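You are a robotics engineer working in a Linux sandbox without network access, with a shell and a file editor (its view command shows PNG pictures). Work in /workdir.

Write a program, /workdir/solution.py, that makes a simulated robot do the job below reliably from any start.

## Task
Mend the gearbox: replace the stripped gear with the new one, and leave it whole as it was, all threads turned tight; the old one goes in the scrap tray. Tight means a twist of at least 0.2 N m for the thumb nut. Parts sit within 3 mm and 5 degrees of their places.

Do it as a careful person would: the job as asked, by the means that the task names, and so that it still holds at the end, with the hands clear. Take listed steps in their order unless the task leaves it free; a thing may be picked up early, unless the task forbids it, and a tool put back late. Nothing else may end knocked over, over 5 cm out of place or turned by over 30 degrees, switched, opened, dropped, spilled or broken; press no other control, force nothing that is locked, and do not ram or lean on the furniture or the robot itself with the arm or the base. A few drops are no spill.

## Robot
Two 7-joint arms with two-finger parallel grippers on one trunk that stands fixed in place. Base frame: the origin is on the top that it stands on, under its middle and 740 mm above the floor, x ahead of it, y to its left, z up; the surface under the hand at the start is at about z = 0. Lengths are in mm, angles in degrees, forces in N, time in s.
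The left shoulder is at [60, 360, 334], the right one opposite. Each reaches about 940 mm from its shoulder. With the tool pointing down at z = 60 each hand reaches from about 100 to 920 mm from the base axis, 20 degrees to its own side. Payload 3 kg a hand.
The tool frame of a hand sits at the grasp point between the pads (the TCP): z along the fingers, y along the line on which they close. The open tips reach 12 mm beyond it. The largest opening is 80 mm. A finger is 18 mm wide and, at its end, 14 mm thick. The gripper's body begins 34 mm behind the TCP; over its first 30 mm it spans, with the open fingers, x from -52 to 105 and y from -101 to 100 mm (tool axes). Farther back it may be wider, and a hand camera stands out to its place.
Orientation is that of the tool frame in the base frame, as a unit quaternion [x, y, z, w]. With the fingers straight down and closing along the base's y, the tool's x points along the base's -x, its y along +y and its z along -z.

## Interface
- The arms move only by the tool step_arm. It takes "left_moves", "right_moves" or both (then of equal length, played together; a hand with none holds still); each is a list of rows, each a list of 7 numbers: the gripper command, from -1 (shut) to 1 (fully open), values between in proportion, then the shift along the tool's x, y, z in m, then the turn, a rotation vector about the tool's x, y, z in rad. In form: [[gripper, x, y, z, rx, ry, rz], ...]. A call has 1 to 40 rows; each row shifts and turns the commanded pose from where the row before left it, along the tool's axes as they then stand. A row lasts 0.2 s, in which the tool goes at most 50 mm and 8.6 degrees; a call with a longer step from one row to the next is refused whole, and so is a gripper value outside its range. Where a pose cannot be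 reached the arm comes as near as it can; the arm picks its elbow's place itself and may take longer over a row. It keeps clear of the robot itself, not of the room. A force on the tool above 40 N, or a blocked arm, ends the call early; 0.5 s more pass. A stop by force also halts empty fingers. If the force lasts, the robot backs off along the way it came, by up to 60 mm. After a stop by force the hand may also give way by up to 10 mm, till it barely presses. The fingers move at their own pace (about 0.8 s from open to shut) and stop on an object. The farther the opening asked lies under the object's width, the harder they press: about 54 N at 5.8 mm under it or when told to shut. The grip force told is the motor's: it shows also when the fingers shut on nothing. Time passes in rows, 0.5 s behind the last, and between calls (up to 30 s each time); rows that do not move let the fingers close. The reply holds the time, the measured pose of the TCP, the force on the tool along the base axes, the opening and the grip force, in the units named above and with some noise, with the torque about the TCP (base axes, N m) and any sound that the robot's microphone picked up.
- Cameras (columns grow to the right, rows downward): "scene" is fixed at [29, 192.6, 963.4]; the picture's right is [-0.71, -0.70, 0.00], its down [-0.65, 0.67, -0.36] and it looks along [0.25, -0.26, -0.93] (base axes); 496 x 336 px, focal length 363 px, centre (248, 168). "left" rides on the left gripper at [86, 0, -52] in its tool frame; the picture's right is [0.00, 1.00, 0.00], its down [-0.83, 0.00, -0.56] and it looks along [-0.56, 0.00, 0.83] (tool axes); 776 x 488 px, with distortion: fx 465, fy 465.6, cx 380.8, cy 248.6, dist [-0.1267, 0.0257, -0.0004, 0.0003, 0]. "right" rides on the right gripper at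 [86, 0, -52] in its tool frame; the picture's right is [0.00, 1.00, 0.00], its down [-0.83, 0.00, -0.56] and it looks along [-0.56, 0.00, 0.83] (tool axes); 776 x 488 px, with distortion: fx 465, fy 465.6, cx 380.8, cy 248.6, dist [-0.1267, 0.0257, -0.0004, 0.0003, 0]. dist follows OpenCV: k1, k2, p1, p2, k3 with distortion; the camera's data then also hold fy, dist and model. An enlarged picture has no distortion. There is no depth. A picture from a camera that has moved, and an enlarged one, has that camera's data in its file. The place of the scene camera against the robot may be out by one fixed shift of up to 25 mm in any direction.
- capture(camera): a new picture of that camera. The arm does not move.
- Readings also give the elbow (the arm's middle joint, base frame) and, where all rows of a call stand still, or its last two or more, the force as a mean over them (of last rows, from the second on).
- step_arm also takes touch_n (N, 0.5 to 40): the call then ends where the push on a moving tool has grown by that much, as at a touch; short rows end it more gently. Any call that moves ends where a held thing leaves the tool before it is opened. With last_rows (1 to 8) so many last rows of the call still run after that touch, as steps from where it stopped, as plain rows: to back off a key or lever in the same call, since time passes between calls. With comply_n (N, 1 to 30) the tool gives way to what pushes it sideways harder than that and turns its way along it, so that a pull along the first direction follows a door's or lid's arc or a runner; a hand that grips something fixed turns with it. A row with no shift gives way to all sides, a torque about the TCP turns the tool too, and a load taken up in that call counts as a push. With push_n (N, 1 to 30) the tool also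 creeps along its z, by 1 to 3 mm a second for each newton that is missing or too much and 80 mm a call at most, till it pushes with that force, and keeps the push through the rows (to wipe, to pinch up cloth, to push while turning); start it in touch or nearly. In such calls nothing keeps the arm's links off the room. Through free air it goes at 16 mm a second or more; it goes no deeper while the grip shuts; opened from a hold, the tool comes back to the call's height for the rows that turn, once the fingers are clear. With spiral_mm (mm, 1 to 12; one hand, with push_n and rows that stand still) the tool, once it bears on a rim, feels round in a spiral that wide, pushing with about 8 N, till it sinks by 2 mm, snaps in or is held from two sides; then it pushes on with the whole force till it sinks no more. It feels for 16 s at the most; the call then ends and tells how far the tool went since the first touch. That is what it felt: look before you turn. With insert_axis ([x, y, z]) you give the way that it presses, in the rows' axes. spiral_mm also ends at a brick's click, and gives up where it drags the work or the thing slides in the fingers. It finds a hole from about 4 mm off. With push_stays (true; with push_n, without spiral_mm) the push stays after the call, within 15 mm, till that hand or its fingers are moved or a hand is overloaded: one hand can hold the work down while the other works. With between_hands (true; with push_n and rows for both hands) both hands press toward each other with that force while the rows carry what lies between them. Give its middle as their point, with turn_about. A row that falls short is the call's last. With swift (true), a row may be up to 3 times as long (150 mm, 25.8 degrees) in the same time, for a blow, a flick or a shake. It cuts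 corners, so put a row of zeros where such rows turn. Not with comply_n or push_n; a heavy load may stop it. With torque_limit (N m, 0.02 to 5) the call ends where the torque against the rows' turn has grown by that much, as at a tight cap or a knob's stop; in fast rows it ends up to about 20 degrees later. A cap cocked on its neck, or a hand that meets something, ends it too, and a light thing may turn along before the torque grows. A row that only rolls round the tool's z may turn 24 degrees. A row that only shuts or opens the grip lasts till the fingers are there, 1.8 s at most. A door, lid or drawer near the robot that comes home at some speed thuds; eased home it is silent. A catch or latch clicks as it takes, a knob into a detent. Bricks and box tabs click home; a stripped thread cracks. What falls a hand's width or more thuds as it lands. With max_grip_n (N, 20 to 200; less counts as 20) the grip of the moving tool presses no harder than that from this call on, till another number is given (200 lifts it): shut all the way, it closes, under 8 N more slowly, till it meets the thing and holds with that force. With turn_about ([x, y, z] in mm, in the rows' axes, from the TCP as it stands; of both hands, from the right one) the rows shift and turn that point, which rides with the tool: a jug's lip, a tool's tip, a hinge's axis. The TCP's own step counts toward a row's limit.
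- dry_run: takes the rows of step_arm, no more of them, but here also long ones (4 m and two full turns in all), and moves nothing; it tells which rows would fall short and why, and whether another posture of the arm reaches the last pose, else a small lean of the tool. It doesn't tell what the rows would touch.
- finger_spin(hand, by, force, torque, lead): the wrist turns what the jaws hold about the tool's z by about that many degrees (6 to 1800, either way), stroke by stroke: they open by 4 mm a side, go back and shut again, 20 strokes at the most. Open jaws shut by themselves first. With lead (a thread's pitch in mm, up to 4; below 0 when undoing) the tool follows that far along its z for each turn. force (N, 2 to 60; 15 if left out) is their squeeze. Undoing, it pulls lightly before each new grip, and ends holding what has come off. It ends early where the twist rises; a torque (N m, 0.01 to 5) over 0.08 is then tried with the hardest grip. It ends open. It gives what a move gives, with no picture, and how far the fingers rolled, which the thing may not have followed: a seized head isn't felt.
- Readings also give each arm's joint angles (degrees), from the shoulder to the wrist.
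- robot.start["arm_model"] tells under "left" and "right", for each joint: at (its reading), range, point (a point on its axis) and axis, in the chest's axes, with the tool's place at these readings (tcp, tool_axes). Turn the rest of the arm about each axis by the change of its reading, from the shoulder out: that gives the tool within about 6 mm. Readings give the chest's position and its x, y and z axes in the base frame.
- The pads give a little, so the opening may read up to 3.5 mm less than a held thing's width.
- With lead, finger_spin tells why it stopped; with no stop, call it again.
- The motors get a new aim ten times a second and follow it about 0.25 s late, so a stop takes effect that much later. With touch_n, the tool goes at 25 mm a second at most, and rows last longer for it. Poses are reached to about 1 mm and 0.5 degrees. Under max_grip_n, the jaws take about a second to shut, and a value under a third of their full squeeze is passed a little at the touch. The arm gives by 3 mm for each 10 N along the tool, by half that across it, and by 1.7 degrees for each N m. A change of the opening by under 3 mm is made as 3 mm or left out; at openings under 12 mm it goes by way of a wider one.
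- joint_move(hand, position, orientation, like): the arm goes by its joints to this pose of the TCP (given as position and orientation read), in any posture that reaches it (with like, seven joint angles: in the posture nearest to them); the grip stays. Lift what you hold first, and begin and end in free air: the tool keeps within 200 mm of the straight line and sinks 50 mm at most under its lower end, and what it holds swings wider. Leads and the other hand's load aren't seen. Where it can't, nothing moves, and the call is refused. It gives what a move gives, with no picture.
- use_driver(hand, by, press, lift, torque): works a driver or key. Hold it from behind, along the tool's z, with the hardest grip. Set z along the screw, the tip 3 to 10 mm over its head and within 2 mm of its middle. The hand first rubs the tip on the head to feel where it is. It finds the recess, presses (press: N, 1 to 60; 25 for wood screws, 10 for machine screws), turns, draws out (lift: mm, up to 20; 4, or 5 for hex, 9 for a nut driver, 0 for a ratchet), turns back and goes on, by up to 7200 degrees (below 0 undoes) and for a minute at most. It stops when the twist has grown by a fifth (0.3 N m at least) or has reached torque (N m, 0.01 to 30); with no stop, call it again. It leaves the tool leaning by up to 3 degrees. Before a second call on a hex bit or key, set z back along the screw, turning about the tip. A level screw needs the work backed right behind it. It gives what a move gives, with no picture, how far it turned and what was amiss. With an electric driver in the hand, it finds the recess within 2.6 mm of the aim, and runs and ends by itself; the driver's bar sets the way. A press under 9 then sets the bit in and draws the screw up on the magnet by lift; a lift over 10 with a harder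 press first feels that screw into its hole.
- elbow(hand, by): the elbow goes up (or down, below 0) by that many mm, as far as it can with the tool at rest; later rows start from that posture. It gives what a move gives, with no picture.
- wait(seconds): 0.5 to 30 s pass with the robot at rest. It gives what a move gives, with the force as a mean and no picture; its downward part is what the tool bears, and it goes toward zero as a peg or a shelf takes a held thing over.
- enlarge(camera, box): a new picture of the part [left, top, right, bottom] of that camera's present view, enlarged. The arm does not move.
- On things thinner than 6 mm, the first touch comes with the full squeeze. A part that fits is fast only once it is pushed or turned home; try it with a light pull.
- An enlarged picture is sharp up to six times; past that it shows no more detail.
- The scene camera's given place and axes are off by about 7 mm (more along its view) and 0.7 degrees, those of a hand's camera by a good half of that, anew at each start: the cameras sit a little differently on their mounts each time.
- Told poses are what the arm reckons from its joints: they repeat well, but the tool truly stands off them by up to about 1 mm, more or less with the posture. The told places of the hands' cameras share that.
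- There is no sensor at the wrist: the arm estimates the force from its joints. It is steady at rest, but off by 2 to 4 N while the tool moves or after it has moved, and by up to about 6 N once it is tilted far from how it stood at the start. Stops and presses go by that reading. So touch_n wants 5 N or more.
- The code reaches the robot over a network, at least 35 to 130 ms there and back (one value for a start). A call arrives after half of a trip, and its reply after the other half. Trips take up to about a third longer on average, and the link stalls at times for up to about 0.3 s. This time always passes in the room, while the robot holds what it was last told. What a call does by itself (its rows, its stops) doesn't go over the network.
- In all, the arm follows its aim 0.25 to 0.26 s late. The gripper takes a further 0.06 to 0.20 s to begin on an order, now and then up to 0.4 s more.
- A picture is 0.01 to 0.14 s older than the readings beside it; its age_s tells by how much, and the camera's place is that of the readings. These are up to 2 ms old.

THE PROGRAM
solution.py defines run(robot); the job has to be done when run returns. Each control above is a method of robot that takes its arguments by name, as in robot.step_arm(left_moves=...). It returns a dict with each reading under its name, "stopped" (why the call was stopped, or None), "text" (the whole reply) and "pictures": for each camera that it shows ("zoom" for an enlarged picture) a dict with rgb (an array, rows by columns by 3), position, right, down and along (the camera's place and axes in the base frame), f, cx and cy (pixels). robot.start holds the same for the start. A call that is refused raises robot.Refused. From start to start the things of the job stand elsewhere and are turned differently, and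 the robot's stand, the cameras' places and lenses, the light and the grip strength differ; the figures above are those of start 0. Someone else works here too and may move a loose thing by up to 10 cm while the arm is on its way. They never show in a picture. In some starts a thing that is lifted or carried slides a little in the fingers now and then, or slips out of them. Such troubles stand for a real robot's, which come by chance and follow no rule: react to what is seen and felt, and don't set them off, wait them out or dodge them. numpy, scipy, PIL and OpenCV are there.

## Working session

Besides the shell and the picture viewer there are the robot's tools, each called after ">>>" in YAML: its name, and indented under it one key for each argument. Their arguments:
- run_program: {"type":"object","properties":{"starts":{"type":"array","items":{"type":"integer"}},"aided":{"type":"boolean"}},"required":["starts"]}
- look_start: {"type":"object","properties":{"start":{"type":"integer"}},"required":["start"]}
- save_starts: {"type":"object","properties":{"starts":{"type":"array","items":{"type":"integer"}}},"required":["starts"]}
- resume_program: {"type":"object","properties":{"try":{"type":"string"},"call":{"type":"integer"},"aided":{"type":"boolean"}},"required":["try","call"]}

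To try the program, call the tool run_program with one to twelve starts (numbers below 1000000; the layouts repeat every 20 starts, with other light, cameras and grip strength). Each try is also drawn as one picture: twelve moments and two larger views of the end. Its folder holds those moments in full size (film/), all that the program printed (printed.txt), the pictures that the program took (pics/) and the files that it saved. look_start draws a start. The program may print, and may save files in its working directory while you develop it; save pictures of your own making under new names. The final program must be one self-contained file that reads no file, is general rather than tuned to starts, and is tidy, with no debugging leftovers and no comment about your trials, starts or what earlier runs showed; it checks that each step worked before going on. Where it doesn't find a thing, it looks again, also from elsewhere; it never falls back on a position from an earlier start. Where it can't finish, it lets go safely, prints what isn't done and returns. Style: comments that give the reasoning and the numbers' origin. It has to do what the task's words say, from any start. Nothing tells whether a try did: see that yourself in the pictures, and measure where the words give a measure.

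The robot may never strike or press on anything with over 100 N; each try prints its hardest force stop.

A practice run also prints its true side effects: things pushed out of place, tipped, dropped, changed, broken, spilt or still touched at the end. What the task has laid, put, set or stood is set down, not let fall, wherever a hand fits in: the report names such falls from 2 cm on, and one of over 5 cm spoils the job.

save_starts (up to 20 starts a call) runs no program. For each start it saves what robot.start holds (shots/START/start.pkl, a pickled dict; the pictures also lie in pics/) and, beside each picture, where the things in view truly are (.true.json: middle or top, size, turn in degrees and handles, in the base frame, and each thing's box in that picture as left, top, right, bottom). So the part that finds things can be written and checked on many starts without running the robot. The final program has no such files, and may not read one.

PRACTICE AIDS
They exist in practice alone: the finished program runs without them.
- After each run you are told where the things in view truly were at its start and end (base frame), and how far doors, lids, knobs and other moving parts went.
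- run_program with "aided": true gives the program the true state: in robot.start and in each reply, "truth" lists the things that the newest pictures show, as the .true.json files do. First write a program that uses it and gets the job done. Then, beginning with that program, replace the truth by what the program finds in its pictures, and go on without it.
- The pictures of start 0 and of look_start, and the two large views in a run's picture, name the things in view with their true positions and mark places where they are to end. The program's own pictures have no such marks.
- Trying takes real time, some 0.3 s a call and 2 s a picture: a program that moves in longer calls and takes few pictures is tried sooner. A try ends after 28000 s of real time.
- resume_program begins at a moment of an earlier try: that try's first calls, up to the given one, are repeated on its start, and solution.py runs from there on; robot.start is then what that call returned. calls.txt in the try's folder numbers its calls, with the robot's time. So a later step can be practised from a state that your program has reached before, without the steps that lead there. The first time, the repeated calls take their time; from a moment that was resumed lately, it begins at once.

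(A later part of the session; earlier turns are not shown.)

```bash
cd /workdir/dev && cat job.py
```

```text
# ---------------------------------------------------------------- the job

# Pointing down, an arm turns its hand easily between these distances from its shoulder, and tolerably
# up to SPARE beyond them.
NEAR, FAR, SPARE = 430.0, 740.0, 60.0
LOOK = 60.0  # from this far over its grip, the hand's camera has a part near the middle of its picture
CARRY_N, SPIN_N, TIGHTEN_N = 40, 25, 60  # at 25 N the pads slip on a seated nut before it can be overdone
TOUCH_N = 6  # just over the force estimate's error
TIGHT = 0.4  # N m: twice what is asked, since the estimate is off by up to 0.15
EMPTY = 13.0  # an opening under this is narrower than anything that is held here
MIDDLE = level(380, 0, 250, 0)  # free air between the arms, over the box and short of the leaflet
MEETING = (355, 0, 245)  # where the hands meet, pointing at each other, well over the box
# Places to look from. The hand stays under 420 mm: the wrist must keep clear of the shelf over the table.
STATIONS = [leaning(position, (0, pitch, 0), 0) for position, pitch in (
    ((350, 0, 410), 30), ((350, 0, 380), 12), ((380, -200, 300), 34), ((380, 200, 300), 34), ((330, 0, 300), 42))]


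def backed(pose, by):
    """A hand's pose, drawn back along its fingers."""
    return pose @ frame((0, 0, by))


class Job:
    def __init__(self, robot):
        self.arms = [Arm(robot, 'left'), Arm(robot, 'right')]
        self.arm = self.arms[0]  # the one at work; the other waits on its perch
        self.bench = Bench()
        self.misses = 0  # failed tries of the present step

    # ------------------------------------------------------------ getting about

    def load(self):
        return next(iter(self.bench.on(self.arm)), None)

    def check(self, stop=None):
        """After a move: what was held is still held, and nothing stopped the arm."""
        arm, part = self.arm, self.load()
        if part and stop:
            arm.play([arm.row()] * 2)  # lets the fingers shut, if they have come to be empty
        if part and arm.width < EMPTY:
            part.put(None)
            raise Trouble(f'the {part.name} slipped out of the fingers')
        if stop:
            raise Trouble(stop)

    def feel(self, goal, step, force):
        """Go toward a pose until something is in the way; says whether something was."""
        stop = self.arm.move(goal, step=step, touch_n=force)
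        if stop and 'left the tool' in stop:
            self.check(stop)
        self.check()
        return bool(stop)

    def shift(self, goal, step=10):
        self.check(self.arm.move(goal, step=step))

    def travel(self, goal):
        """Up, across and down, as low as leaves 10 mm of room: what falls then falls least. Over the
        table 35 mm are kept, for a part may lie there unseen."""
        arm, part = self.arm, self.load()
        points = np.vstack([BODY, fingers(arm.opening or arm.width)] + ([apply(part.local, part.corners)] if part else []))
        options = []
        for height in np.arange(60, 320, 10):
            ends = [raised(pose, max(height - pose[2, 3], 0)) for pose in (arm.pose, goal)]
            swept = apply_each(arm.way(*ends, 12), points)
            room = min(self.bench.clearance(swept).min(), swept[..., 2].min() - 25, 10)
            options.append((room, -height, ends))
            if room == 10:
                break
        self.check(arm.move(*max(options, key=lambda o: o[:2])[2], goal, step=22 if part else 40))

    def straighten(self):
        """Undo the twist that the arm gathers as it picks its elbow's place move by move."""
        self.travel(MIDDLE)
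        self.check(self.arm.swing(MIDDLE))

    def retire(self, arm):
        self.check(arm.swing(arm.gate) or arm.move(arm.perch))

    def use(self, arm):
        if arm is not self.arm:
            self.straighten()
            self.retire(self.arm)
            self.arm = arm
            self.check(arm.move(arm.gate) or arm.swing(MIDDLE))

    def reach(self, arm, points):
        """By how much the worst of the points lies within the arm's easy range."""
        d = arm.distance(points)
        return np.minimum(d - NEAR, FAR - d).min(-1)

    def arm_for(self, *points):
        """The arm at work if it suits these points about as well as the other."""
        return max(self.arms, key=lambda arm: min(self.reach(arm, points), 0) + 10 * (arm is self.arm))

    def ease(self, poses, opening):
        """How well the hand fits at each pose. 20 mm of room are plenty for its body and 3 for the
        fingers; the last joint should keep 45 degrees from its stops. After a miss, some other side
        is favoured, so that the next try sees and takes things differently."""
        arm, poses = self.arm, np.asarray(poses)
        body, tips = (self.bench.clearance(apply_each(poses, points)) for points in (BODY, fingers(opening)))
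        bend = np.abs(wrap(heading(poses) - arm.easy_yaw(poses[:, :3, 3])))
        stretch = self.reach(arm, apply_each(poses, np.array([[0, 0, 200.0]])))
        return (np.minimum(body, 20) + 3 * np.minimum(body - 4, 0) + 2 * np.minimum(tips, 3) + 20 * np.minimum(tips - 0.5, 0)
                - 0.02 * bend - 0.5 * np.maximum(bend - 115, 0) + 0.2 * np.minimum(stretch + SPARE, 0)
                + 3 * min(self.misses, 2) * np.cos(np.radians(heading(poses) + 137 * self.misses)))

    def ease_at_box(self, poses, opening):
        """Facing across the box, the camera sees most of it."""
        return self.ease(poses, opening) + 5 * np.abs(np.asarray(poses)[:, :3, 1] @ self.bench.box.pose[:3, 0])

    # ------------------------------------------------------------ looking

    def search(self, *things):
        """Look from one place after another until all the things are found; returns those that are not."""
        missing = list(things)
        for station in np.roll(STATIONS, -(self.misses // 3), axis=0):
            if missing:
                self.travel(station)
                view = self.arm.look()
                missing = [thing for thing in missing if not self.bench.find(view, thing)]
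        return missing

    def locate(self, thing):
        if self.search(thing):
            raise Trouble(f'the {thing.name} is nowhere to be seen')

    def lost(self, thing):
        """A thing is not where it was. Find it, then begin the step again."""
        self.locate(thing)
        raise Trouble(f'the {thing.name} was not in its place')

    def look_at_box(self):
        view = self.arm.look()
        if not self.bench.see_box(view):
            self.lost(self.bench.box)
        return view

    def look_at(self, part):
        if part.carrier is self.bench.box:
            seen = self.bench.see_fitted(self.look_at_box(), part)
        else:
            seen = self.bench.see_loose(self.arm.look(), part)
        if not seen:
            self.lost(part)

    def calibrate(self, arm):
        """The camera sits up to 10 mm off its told place. Seen from four sides, the box must come out
        at one place, flat on the table: that tells the camera's true place on the hand."""
        box = self.bench.box
        self.use(arm)
        start = level(*box.pose[:2, 3], 0, heading(box.pose))
        aim = apply(start, (0, 0, 50))
        away = np.r_[unit(aim[:2] - arm.shoulder), 0]
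        outward = np.cross([0, 0, 1], away) * np.clip((520 - arm.distance(aim)) / 10, -10, 20)  # eases the reach
        sights = []
        for aside, yaw in [(0, -100), (12, -30), (-12, 40), (0, 110)][::-arm.sign]:
            self.travel(backed(leaning(aim, outward + aside * away, arm.easy_yaw(aim) + yaw), 130))
            view = arm.look()
            box.put(start)
            if not self.bench.see_box(view, 16, 6):
                self.lost(box)
            sights.append((view.pose, inverse(view.pose) @ box.pose))

        def misfit(x):  # in standard deviations of the arm's own error
            true = frame(x[6:9]) @ start @ frame(turn=x[9:])
            return np.concatenate([numbers(inverse(true) @ told @ frame(x[:3], x[3:6]) @ seen)
                                   / [0.4, 0.4, 0.5, 0.3, 0.3, 0.2] for told, seen in sights])

        likely = np.array([5, 5, 5, 0.5, 0.5, 0.5, 20, 20, 1, 0.4, 0.4, 5])
        x = least_squares(lambda x: np.r_[misfit(x), x / likely], np.zeros(12), loss='soft_l1').x
        box.put(frame(x[6:9]) @ start @ frame(turn=x[9:]))
        if np.abs(misfit(x)).max() > 6:
            raise Trouble('the views of the gearbox disagree')
        arm.mount, arm.calibrated = arm.mount @ frame(x[:3], x[3:6]), True

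    def make_room(self):
        """Both hands rise over the leaflet's top, and the right one goes to its perch."""
        left, right = self.arms
        self.check(left.move(raised(left.pose, max(310 - left.pose[2, 3], 0)))
                   or right.move(raised(right.pose, max(310 - right.pose[2, 3], 0)), right.gate, right.perch))

    def survey(self):
        bench = self.bench
        if bench.box in self.search(bench.box, bench.leaflet):
            raise Trouble('the gearbox is nowhere to be seen')
        for arm in self.arms:
            if not arm.calibrated:
                self.calibrate(arm)
        missing = self.search(bench.tray, bench.board, bench.leaflet, bench.new)
        if bench.tray in missing or bench.new in missing:
            raise Trouble('not found: ' + ', '.join(thing.name for thing in missing))

    # ------------------------------------------------------------ taking a part

    def grasp_for(self, part):
        """The best pose of the hand on a part, and the part's width there. In the box a part is taken
        straight from above; elsewhere as straight as the room and a tilt of 40 degrees allow."""
        bench, options = self.bench, []
        in_box = part.carrier is bench.box
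        for way in part.ways:
            fit = tilt(way.frames) < 1 if in_box else tilt(part.pose @ way.frames) < 40
            if fit.any():
                frames, opening = way.frames[fit], way.width + 9
                worth = (self.ease_at_box if in_box else self.ease)(part.pose @ frames, opening)
                if part is bench.cover and not in_box:  # the same grip has to do at the box too
                    worth += np.minimum(self.ease(raised(bench.box.pose, part.seat) @ frames, opening) - 10, 0)
                worth -= 0.4 * np.minimum(tilt(frames), 180 - tilt(frames)) + 1.5 * way.short
                options.append((worth.max(), part.pose @ frames[worth.argmax()], way.width))
        if not options:
            self.lost(part)
        return max(options, key=lambda option: option[0])[1:]

    def come_over(self, part):
        """Bring the open hand over a part until it is seen where it was seen last, for it may be on the
        move. Returns the pose in which to grip it, and its width."""
        arm = self.arm
        goal, width = self.grasp_for(part)
        for _ in range(5):
            arm.opening, before = width + 9, part.place
            self.travel(backed(goal, LOOK))
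            self.look_at(part)
            goal, width = self.grasp_for(part)
            moved = np.linalg.norm(part.place - before)
            if moved < 2.5 and apart(backed(goal, LOOK), arm.pose) < 25:
                arm.opening = width + 9
                return goal, width
            if moved > 25:
                break
        raise Trouble(f'the {part.name} has moved')

    def reach_down(self, goal):
        """Bring the open fingers down round a part, feeling for anything in their way."""
        arm = self.arm
        self.shift(backed(goal, 30), 20)
        if self.feel(goal, 4, 8):
            if (inverse(goal) @ arm.pose)[2, 3] > 3:
                raise Trouble('the fingers met something on their way down')
            self.shift(backed(arm.pose, 1))

    def shut_on(self, arm, part, goal, width):
        """Grip a part. The pads centre and square it; along them it sits as the hand missed its goal."""
        arm.grip(0, max_grip_n=CARRY_N)
        if not width - 5 < arm.width < width + 2.5:
            raise Trouble(f'the fingers missed the {part.name}')
        part.carrier, part.local = arm, frame((inverse(arm.pose) @ goal)[:3, 3] * [1, 0, 1]) @ inverse(goal) @ part.pose

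    def pick_up(self, part, goal, width):
        """Lift the part between the fingers off its pin or off the table; put it back if it hangs on."""
        arm, bench = self.arm, self.bench
        pinned, z, turn = part.carrier is bench.box, part.local[2, 3], heading(part.local)
        self.shut_on(arm, part, goal, width)
        start, box = arm.pose, bench.box.pose
        caught = self.feel(raised(start, part.tip + 4 - z if pinned else 20), 4, 10)
        if pinned and not caught and bench.see_box(arm.look(), 6, 6):
            caught = apply(inverse(box) @ bench.box.pose, (part.along, 0, 0))[2] > 5
        bench.box.put(box)
        if caught:
            self.feel(start, 4, 10)
            self.let_go(part)
            if pinned:
                bench.pin(part, z, turn)
            raise Trouble(f'the {part.name} did not come free')

    def take(self, part, goals):
        """With the arm that suits both the part and the goals, or else the one that suits the part."""
        if part.pose is None:
            self.locate(part)
        arm = self.arm_for(part.place, *goals)
        self.use(arm if self.reach(arm, [part.place, *goals]) > -SPARE else self.arm_for(part.place))
        goal, width = self.come_over(part)
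        self.reach_down(goal)
        if part in self.bench.nuts and part.carrier:
            goal = self.unscrew(part)
        self.pick_up(part, goal, width)

    def fetch(self, part, *goals):
        """End with the part upright in a hand that reaches the goals. One that lay overturned goes from
        hand to hand; one that lay on its side, or is in the wrong hand, is laid down and taken anew."""
        for _ in range(5):
            if self.load() is not part:
                self.take(part, goals)
            if tilt(part.local) > 120:
                self.turn_over(part)
            if tilt(part.local) > 22:
                self.lay_down(part, [self.arm])
            elif goals and self.reach(self.arm, goals) < -SPARE and self.arm_for(*goals) is not self.arm:
                self.lay_down(part, self.arms)
            else:
                return
        raise Trouble(f'the {part.name} cannot be brought upright')

    def turn_over(self, part):
        """The hands point at each other, their fingers crossed, and the free one takes the part's top."""
        giver, taker = self.arm, self.arms[self.arm is self.arms[0]]
        offer = leaning(MEETING, (-90 * giver.sign, 0, 0), 90 * giver.sign)
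        facing = leaning(MEETING, (-90 * taker.sign, 0, 0), 0)
        self.bench.see_held(giver.look(), part)
        self.straighten()
        try:
            self.check(giver.swing(offer))
            self.shift(offer @ frame(turn=-lean(part.local @ FLIP)))  # the part's axis along the line between them
            goal = frame((part.pose @ part.grip)[:3, 3] - MEETING) @ facing
< truncated lines 307-326 >
...oom over the table allows."""
        bench = self.bench
        for share in np.linspace(0, 1, 21):
            hand = part.resting(frame(turn=-share * lean(inverse(part.local)))) @ inverse(part.local)
            if apply(hand, BODY)[:, 2].min() > 8 and tilt(hand) < 40:
                break
        places = grid(np.arange(140, 500, 14), span(330, 14), [0])
        poses = np.concatenate([shifted(level(0, 0, 0, yaw), places) for yaw in range(0, 360, 15 if part is bench.cover else 30)])
        room = bench.clearance(apply_each(poses, part.footprint), [bench.table])
        reach = np.min([self.reach(arm, poses[:, None, :3, 3]) for arm in arms], axis=0)
        worth = (np.minimum(room, 30) + 0.1 * np.minimum(reach, 0) + 0.5 * np.minimum(reach + SPARE - 20, 0)
                 - 0.03 * np.linalg.norm(poses[:, :2, 3] - part.place[:2], axis=1))
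        good = np.argsort(-worth)[:2000]
        return poses[good[np.argmax(worth[good] + 1.5 * self.ease(poses[good] @ hand, part.opening))]] @ hand

    def feel_down(self, goal):
        """Lower the hand to a little under the goal, or until it bears; returns its height over the goal.
        A stop short of the goal is tried again with more force, as it may have been the estimate's error."""
        for force in (TOUCH_N, TOUCH_N + 3):
            touched = self.feel(raised(goal, -3), 2, force)
            height = self.arm.pose[2, 3] - goal[2, 3]
            if not touched or height < 1.5:
                break
        return height

    def let_go(self, part):
        part.put(part.pose)
        self.arm.grip(min(self.arm.width + 10, 80))

    def set_down(self, part, goal):
        """Set the held part down, the hand ending at the goal, and see how it lies."""
        self.travel(raised(goal, 36))
        self.shift(raised(goal, 10), 13)
        if self.feel_down(goal) > 6:
            self.shift(raised(self.arm.pose, 20))
            self.search(*[thing for thing in self.bench.at_rest() if thing.solids and thing.carrier is None])
            raise Trouble(f'something is in the way of the {part.name}')
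        self.let_go(part)
        self.shift(backed(self.arm.pose, LOOK), 20)
        self.look_at(part)

    def lay_down(self, part, arms):
        self.bench.see_held(self.arm.look(), part)
        self.set_down(part, self.free_spot(part, arms))

    def set_aside(self, part):
        self.fetch(part)
        self.lay_down(part, [self.arm])

    def scrap(self, part):
        bench = self.bench

        def in_tray():
            poses = [level(*bench.tray.place[:2], TRAY_FLOOR, yaw) @ inverse(part.local) for yaw in range(0, 360, 15)]
            return poses[np.argmax(self.ease(poses, part.opening))]

        self.fetch(part, bench.tray.place)
        self.travel(raised(in_tray(), 130))
        view = self.arm.look()
        bench.see_held(view, part)
        if not bench.see_tray(view):
            self.lost(bench.tray)
        self.set_down(part, in_tray())
        if not bench.in_tray(part):
            raise Trouble(f'the {part.name} is not in the tray')

    # ------------------------------------------------------------ putting parts on their pins

    def phase_for(self, part):
        """How a part must be turned in the box. Wheels of m and n teeth, turned by a and b, mesh where
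        m a + n b = 180 (mod 360); the double gear's big wheel is turned half a tooth from its pinion."""
        bench = self.bench
        red, new, green = (heading(inverse(bench.box.pose) @ p.pose) for p in (bench.red, bench.new, bench.green))
        if part is bench.new:  # of the two turns that suit the red gear, the one that lets the blue one in
            return min((-0.6 * red, -0.6 * red + 18), key=lambda a: abs(wrap(10 * a - 14 * green)))
        if part is bench.blue:
            return (180 - 14 * green - wrap(10 * new - 14 * green) / 2) / 22
        return 0.0

    def carrying(self, part, motion):
        """The hand's pose that moves the held part so, in the part's own frame."""
        return part.pose @ motion @ inverse(part.local)

    def aim(self, part, rest):
        """Bring the held part just over its pin by sight; returns the hand's pose with the part at rest."""
        bench, arm = self.bench, self.arm

        def hand_at(z, turn):
            return bench.box.pose @ level(part.along, 0, z, self.phase_for(part) + turn) @ inverse(part.local)

        turns = np.arange(0, 359, part.pitch or 10)
        turn = turns[np.argmax(self.ease_at_box([hand_at(rest, t) for t in turns], part.opening))]
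        self.travel(hand_at(part.tip + 12, turn))
        for _ in range(3):
            bench.see_held(self.look_at_box(), part)
            turn = min(turns, key=lambda t: apart(arm.pose, hand_at(part.tip + 12, t)))
            if apart(arm.pose, hand_at(part.tip + 12, turn)) < 3:
                break
            self.shift(hand_at(part.tip + 12, turn))
        self.shift(hand_at(part.tip + 3, turn), 4)
        self.shift(hand_at(part.tip + 2, turn))
        return hand_at(rest, turn)

    def sway(self, part):
        """Let the cover bear on the studs, 2 mm of the arm's give making about 6 N, and sway it so that
        each end in turn passes over all places within 3 mm: a hole drops on its stud as it passes."""
        t = np.linspace(0, 2 * np.pi, 38)
        sways = [level(0.7 * np.sin(5 * a), 1.2 * np.sin(3 * a), -1, 1.6 * np.sin(2 * a)) for a in t]
        self.check(self.arm.move(*[self.carrying(part, sway) for sway in sways]))

    def slide_on(self, part):
        """Lower the held part down its pin by feel; returns how far over its rest it stopped."""
        bench, arm = self.bench, self.arm
        rest = NUT_LOOSE if part in bench.nuts else part.seat
        goal = self.aim(part, rest)
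        height = self.feel_down(goal)
        if part is bench.cover:
            for _ in range(2):
                if height > 2:
                    self.sway(part)
                    height = self.feel_down(goal)
        elif height > part.tip - rest - 2.5:  # it stands on the pin's tip
            arm.play([arm.row()] * 2, push_n=6, spiral_mm=3, insert_axis=(-(arm.pose @ FLIP)[2, :3]).tolist())
            self.check()
            height = arm.pose[2, 3] - goal[2, 3]
        for angle in (4, -8, 11, -15):  # tooth on tooth: try to either side
            if 1.5 < height < 11 and len(part.phases) > 1:
                self.shift(raised(arm.pose, 2))
                self.shift(self.carrying(part, level(0, 0, 0, angle)))
                height = self.feel_down(raised(arm.pose, goal[2, 3] - arm.pose[2, 3]))
        return height

    def put_on(self, part):
        """Put a part on its pin. If it will not go down, lay it aside: the next try grips it afresh."""
        bench = self.bench
        self.fetch(part, apply(bench.box.pose, (part.along, 0, 0)))
        height = self.slide_on(part)
        if height > (3.5 if part in bench.nuts else 2):  # a nut may ride up to a turn higher on its thread's start
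            self.feel(raised(self.arm.pose, part.tip + 5 - part.pose[2, 3]), 4, 12)
            self.lay_down(part, [self.arm])
            raise Trouble(f'the {part.name} stopped {height:.0f} mm over its place')
        if part is bench.new:  # turn it, and the red gear with it, till the blue one can mesh on both sides
            new, green = (heading(inverse(bench.box.pose) @ p.pose) for p in (part, bench.green))
            self.shift(self.carrying(part, level(0, 0, 0, wrap(14 * green - 10 * new) / 10)))
        self.let_go(part)
        bench.pin(part, NUT_LOOSE if part in bench.nuts else part.seat, heading(inverse(bench.box.pose) @ part.pose))
        self.shift(backed(self.arm.pose, LOOK), 20)

    def seated(self, part):
        return part.carrier is self.bench.box and part.local[2, 3] <= part.seat

    def refit(self, part):
        """Put a gear or the cover in its place, and see that it sits there."""
        if self.seated(part):
            self.come_over(part)
        else:
            self.put_on(part)
            self.look_at(part)
        if not self.seated(part):
            raise Trouble(f'the {part.name} does not sit down')

    # ------------------------------------------------------------ the thumb nuts

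    def on_nut(self, nut, yaw):
        return level(*(nut.pose @ nut.grip)[:3, 3], yaw)

    def stroke_range(self, nut):
        """The lowest and highest yaw between which the hand can turn freely on a nut: 240 degrees at most."""
        yaws = self.arm.easy_yaw(nut.place) + span(120, 10)
        room = self.bench.clearance(apply_each([self.on_nut(nut, yaw) for yaw in yaws], BODY))
        pairs = [(a, b) for a in range(len(yaws)) for b in range(a + 4, len(yaws))]
        a, b = max(pairs, key=lambda p: (min(room[p[0]:p[1] + 1].min(), 6), p[1] - p[0]))
        return yaws[a], yaws[b]

    def stroke(self, nut, yaw, angle, force, step=None, **options):
        """Open, go to this yaw, shut and turn the nut, following its thread. Returns why it was stopped.
        Near its shoulder the arm is folded, and holds its place only if the hand rolls more slowly."""
        arm = self.arm
        easy, fast = arm.easy_yaw(nut.place), 22 if arm.distance(nut.place) > NEAR + 10 else 14
        arm.opening = nut.opening
        self.check(arm.play([arm.row()] + arm.rows_rolling(yaw - easy - wrap(heading(arm.pose) - easy), fast)))
        rows = arm.rows_to(self.on_nut(nut, yaw))
        rise = np.clip(nut.local[2, 3] + angle / 360, NUT_SEAT, NUT_LOOSE) - nut.local[2, 3]
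        arm.opening = 0
        stop = arm.play(rows + [arm.row()] + arm.rows_rolling(angle, step or fast, rise), max_grip_n=force, **options)
        if not nut.width - 3 < arm.width < nut.width + 2:
            raise Trouble('the fingers missed the thumb nut')
        nut.local = raised(nut.local, rise)
        return stop

    def spin(self, nut, turns, force=SPIN_N):
        """Turn a nut by at least so many turns (over 0 undoes it); the pads slip by some 4 per cent."""
        low, high = self.stroke_range(nut)
        count = int(abs(turns) * 360 / 0.96 / (high - low)) + 1
        angle = turns * 360 / 0.96 / count
        for _ in range(count):
            self.check(self.stroke(nut, (low + high - angle) / 2, angle, force))

    def unscrew(self, nut):
        """Break the nut loose with a firm grip, then spin it off its thread with most of a turn to spare.
        Returns the hand's pose on it."""
        self.spin(nut, 0.2, TIGHTEN_N)
        self.spin(nut, max(NUT_LOOSE - nut.local[2, 3], 0) + 0.9)
        return self.on_nut(nut, heading(self.arm.pose))

    def screw_on(self, nut):
        """Spin the nut down, then tighten it in slow strokes with a firm grip until three end at the torque."""
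        arm = self.arm_for(apply(self.bench.box.pose, (nut.along, 0, 0)))
        if nut.carrier is not self.bench.box:
            self.put_on(nut)
        self.use(arm)
        goal, _ = self.come_over(nut)
        if nut.carrier is not self.bench.box:
            raise Trouble('the thumb nut is not on its stud')
        self.reach_down(goal)
        self.spin(nut, NUT_SEAT - nut.local[2, 3] - 0.5)
        low, high = self.stroke_range(nut)
        stops = 0
        for _ in range(30):
            if stops < 3:
                stop = self.stroke(nut, (low + high) / 2 + 20, -40, TIGHTEN_N, 3.0, torque_limit=TIGHT)
                stops += 'torque' in (stop or '')
        arm.grip(nut.opening)
        self.shift(raised(arm.pose, LOOK), 20)
        self.look_at(nut)
        if stops < 3 or not self.seated(nut):
            raise Trouble('the thumb nut is not tight yet')

    # ------------------------------------------------------------ the whole

    def inspect(self):
        """A last look from high up at the tray, and from closer at every part of the box."""
        bench = self.bench
        self.locate(bench.tray)
        if not (bench.see_loose(self.arm.look(), bench.old) and bench.in_tray(bench.old)):
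            self.scrap(bench.old)
        poses = [raised(bench.box.pose, 200) @ level(0, 0, 0, yaw) for yaw in range(0, 360, 10)]
        self.travel(poses[np.argmax(self.ease_at_box(poses, self.arm.opening))])
        view = self.look_at_box()
        for part in bench.parts:
            if part is not bench.old and not (bench.see_fitted(view, part) and self.seated(part)):
                raise Trouble(f'the {part.name} is not seen in its place')

    def leave(self):
        """Set down whatever is still held, and take the hand away."""
        if self.load():
            self.lay_down(self.load(), [self.arm])
        self.straighten()
        self.retire(self.arm)

    def back_off(self):
        """Open empty fingers a little, and rise clear of the things."""
        arm = self.arm
        if not self.load() and arm.opening == 0:
            arm.grip(min(max(arm.width + 10, 27), 80))
        if arm.pose[2, 3] < 140:
            clear = backed(arm.pose, 0 if self.load() else 20)
            self.check(arm.move(clear, raised(clear, max(140 - clear[2, 3], 0)), step=10))

    def attempt(self, step, *parts, tries=12):
        """Do a step, beginning it again after each trouble; says whether it was done."""
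        for self.misses in range(tries):
            try:
                if self.misses:
                    self.back_off()
                if abs(self.arm.joints[2]) > 75 and self.bench.box.pose is not None:  # the upper arm's twist
                    self.straighten()
                step(*parts)
                return True
            except Trouble as trouble:
                print(trouble)
        return False

    def steps(self):
        """The steps in their order, each with what it is called. Of the nuts, the one comes first that
        the arm at work reaches better."""
        bench = self.bench

        def nuts():
            return sorted(bench.nuts, key=lambda nut: -self.reach(self.arm, [apply(bench.box.pose, (nut.along, 0, 0))]))

        yield 'clearing the view', self.make_room
        yield 'finding the things', self.survey
        for part in (*nuts(), bench.cover, bench.blue):  # the blue gear overlaps the stripped one
            yield f'taking off the {part.name}', self.set_aside, part
        yield 'scrapping the stripped gear', self.scrap, bench.old
        for part in (bench.new, bench.blue, bench.cover):
            yield f'putting on the {part.name}', self.refit, part
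        for nut in nuts():
            yield 'screwing on a thumb nut', self.screw_on, nut
        yield 'the last check', self.inspect


def run(robot):
    job = Job(robot)
    for name, *step in job.steps():
        if not job.attempt(*step):
            print(f'Not done: {name}, and all that comes after it.')
            break
    else:
        print('The gearbox is mended, and the stripped gear lies in the scrap tray.')
    if not job.attempt(job.leave, tries=4):
        print('Not done: taking the hand away.')
```

```bash
cd /workdir/dev && cat arm.py
```

```text
# ---------------------------------------------------------------- the arms

class Trouble(Exception):
    """A step went wrong in a way that looking again and repeating it may mend."""


FLIP = np.diag([-1.0, 1, -1, 1])  # a hand's pose here is its tool frame with z up: level when pointing down
# Points on the gripper's body, from its given spans: a rail along y, the camera's bracket toward -x, the wrist.
BODY = np.vstack([grid(span(52, 13), span(101, 12.6), [34]), grid((-105, -88, -70), span(45, 15), [34]),
                  grid((-52, 52), span(101, 50), (70, 110)), grid([-110], span(45, 45), (70, 110)),
                  grid((-55, 55), (-55, 55), (170, 230))])


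def finger(opening, sign):
    """Points on one finger, in the hand's frame: it grows thicker away from its tip."""
    return np.array([(x, sign * (opening / 2 + share * thick), z) for x in (-9.5, 0, 9.5) for share in (0, 0.5, 1)
                     for thick, z in ((14.5, -12), (17, 0), (20, 13), (31, 24), (42, 34))])


def fingers(opening):
    return np.vstack([finger(opening, -1), finger(opening, 1)])


class Arm:
    def __init__(self, robot, side):
        self.robot, self.side = robot, side
        self.sign = 1 if side == 'left' else -1
        self.shoulder = np.array([60.0, 360.0 * self.sign])
        self.read(robot.start)
        self.opening = self.width  # what the rows ask of the fingers
        self.mount = inverse(self.pose) @ View(robot.start['pictures'][side]).told
        self.calibrated = False
        # It waits high over its own side, where the other arm passes beneath. Going up straight ahead of
        # the shoulder, from the gate, keeps the elbow off the side wall and the wrist short of the shelf.
        self.gate, self.perch = level(370, 345 * self.sign, 370, 0), level(300, 345 * self.sign, 620, 0)

    def read(self, reply):
        tool = np.eye(4)
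        tool[:3, :3] = Rotation.from_quat(reply[self.side + '_orientation']).as_matrix()
        tool[:3, 3] = reply[self.side + '_position']
        self.pose, self.width = tool @ FLIP, reply[self.side + '_width']
        self.joints = reply[self.side + '_joint angles']

    def order(self, control, **arguments):
        """Call one of the robot's moves; returns why it was stopped, or None."""
        try:
            reply = control(**arguments)
        except self.robot.Refused as refusal:
            raise Trouble(f'a move was refused: {refusal}') from refusal
        self.read(reply)
        return reply['stopped']

    def distance(self, point):
        return np.linalg.norm(np.asarray(point)[..., :2] - self.shoulder, axis=-1)

    def bearing(self, point):
        d = np.asarray(point)[..., :2] - self.shoulder
        return np.degrees(np.arctan2(d[..., 1], d[..., 0]))

    def easy_yaw(self, point):
        """The yaw at which the last joint stands in the middle of its range (-209 to 119 degrees)."""
        return self.bearing(point) - 45 * self.sign

    def row(self, shift=(0, 0, 0), turn=(0, 0, 0)):
        flip = np.diag(FLIP)[:3]
        return [min(self.opening / 40 - 1, 1.0), *(flip * shift / 1000).tolist(), *np.radians(flip * turn).tolist()]

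    def play(self, rows, **options):
        for first in range(0, len(rows), 40):
            stop = self.order(self.robot.step_arm, **{self.side + '_moves': rows[first:first + 40]}, **options)
            if stop:
                return stop
        return None

    def way(self, start, goal, step):
        """Poses along a straight line, bent out where it would pass too near the shoulder. A big turn
        takes the way round that keeps the last joint off its stops."""
        ends = []
        for pose in (start, goal):
            near = self.easy_yaw(pose[:3, 3])
            if ends and abs(wrap(heading(goal) - heading(start))) < 30:
                near = ends[0][6]
            ends.append(np.r_[pose[:3, 3], lean(pose), near + wrap(heading(pose) - near)])
        nearest = min(self.distance(ends[0]), self.distance(ends[1]), 360)
        ways = ends[0] + np.linspace(0, 1, 200)[:, None] * (ends[1] - ends[0])
        outward = unit(ways[:, :2] - self.shoulder)
        ways[:, :2] = self.shoulder + outward * np.maximum(self.distance(ways), nearest)[:, None]
        d = np.diff(ways, axis=0)
        turn = np.hypot(np.linalg.norm(d[:, 3:6], axis=1), d[:, 6]) / 7.5  # a row turns by 8.6 degrees at most
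        cost = np.r_[0, np.cumsum(np.maximum(np.linalg.norm(d[:, :3], axis=1) / step, turn) + 1e-6)]
        shares = np.linspace(0, cost[-1], 2 + int(cost[-1]))[1:]
        return [leaning(w[:3], w[3:6], w[6]) for w in np.array([np.interp(shares, cost, c) for c in ways.T]).T]

    def rows_to(self, *goals, step=40.0):
        """Reckoned from the measured pose, so that each move makes up for the last one's error."""
        poses = [self.pose]
        for goal in goals:
            poses += self.way(poses[-1], goal, step)
        return [self.row(*np.split(numbers(inverse(a) @ b), 2)) for a, b in zip(poses, poses[1:])]

    def rows_rolling(self, angle, step, rise=0.0):
        count = int(abs(angle) / step) + 1
        return [self.row((0, 0, rise / count), (0, 0, angle / count))] * count

    def move(self, *goals, step=40.0, **options):
        return self.play(self.rows_to(*goals, step=step), **options)

    def grip(self, opening, **options):
        self.opening = opening
        return self.play([self.row()], **options)

    def swing(self, pose):
        """Go by the joints into the plainest posture for a pose: elbow up, upper arm not twisted. The
        angles are those of the arm's model, for a hand that points down or across at the other one."""
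        if tilt(pose) < 45:
            bearing = self.bearing(pose[:3, 3])
            like = [-self.sign * bearing, -20, 0, 145, 0, 60, self.sign * wrap(heading(pose) - bearing)]
        else:
            like = [10, 0, 10, 160, 110, 82, self.sign * heading(pose) - 72]
        return self.order(self.robot.joint_move, hand=self.side, position=pose[:3, 3].tolist(),
                          orientation=Rotation.from_matrix((pose @ FLIP)[:3, :3]).as_quat().tolist(),
                          like=[float(angle) for angle in like])

    def look(self):
        """A picture, blind where the fingers are; widely so while the camera's place is in doubt."""
        view = View(self.robot.capture(camera=self.side)['pictures'][self.side])
        view.hand, view.pose = self.pose, self.pose @ self.mount
        return view.without([apply(self.pose, finger(self.width, s)) for s in (-1, 1)], 3 if self.calibrated else 40)
```

```bash
cd /workdir/dev && sed -n 290,330p job.py
```

```text
                self.lay_down(part, self.arms)
            else:
                return
        raise Trouble(f'the {part.name} cannot be brought upright')

    def turn_over(self, part):
        """The hands point at each other, their fingers crossed, and the free one takes the part's top."""
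        giver, taker = self.arm, self.arms[self.arm is self.arms[0]]
        offer = leaning(MEETING, (-90 * giver.sign, 0, 0), 90 * giver.sign)
        facing = leaning(MEETING, (-90 * taker.sign, 0, 0), 0)
        self.bench.see_held(giver.look(), part)
        self.straighten()
        try:
            self.check(giver.swing(offer))
            self.shift(offer @ frame(turn=-lean(part.local @ FLIP)))  # the part's axis along the line between them
            goal = frame((part.pose @ part.grip)[:3, 3] - MEETING) @ facing
            taker.opening = part.width + 20  # each arm is off by up to 1 mm, and so is the part in the hand
            self.check(taker.move(taker.gate) or taker.swing(backed(goal, LOOK)) or taker.move(backed(goal, 25)))
            self.check(taker.move(goal, step=4, touch_n=8))
            self.shut_on(taker, part, goal, part.width)
            self.arm = taker
        finally:
            idle = giver if self.arm is taker else taker
            idle.grip(min(max(idle.width + 12, 30), 80))
            if tilt(idle.pose) > 45:
                idle.move(backed(idle.pose, LOOK), step=10)
                idle.swing(idle.gate)
            idle.move(idle.perch)
            self.arm.swing(MIDDLE)
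        self.check()

    # ------------------------------------------------------------ setting a part down

    def free_spot(self, part, arms):
        """The hand's pose at the nearest bare spot of the table where part and hand have room. A part
        held askew stands as upright as the hand's room over the table allows."""
        bench = self.bench
        for share in np.linspace(0, 1, 21):
            hand = part.resting(frame(turn=-share * lean(inverse(part.local)))) @ inverse(part.local)
            if apply(hand, BODY)[:, 2].min() > 8 and tilt(hand) < 40:
                break
```

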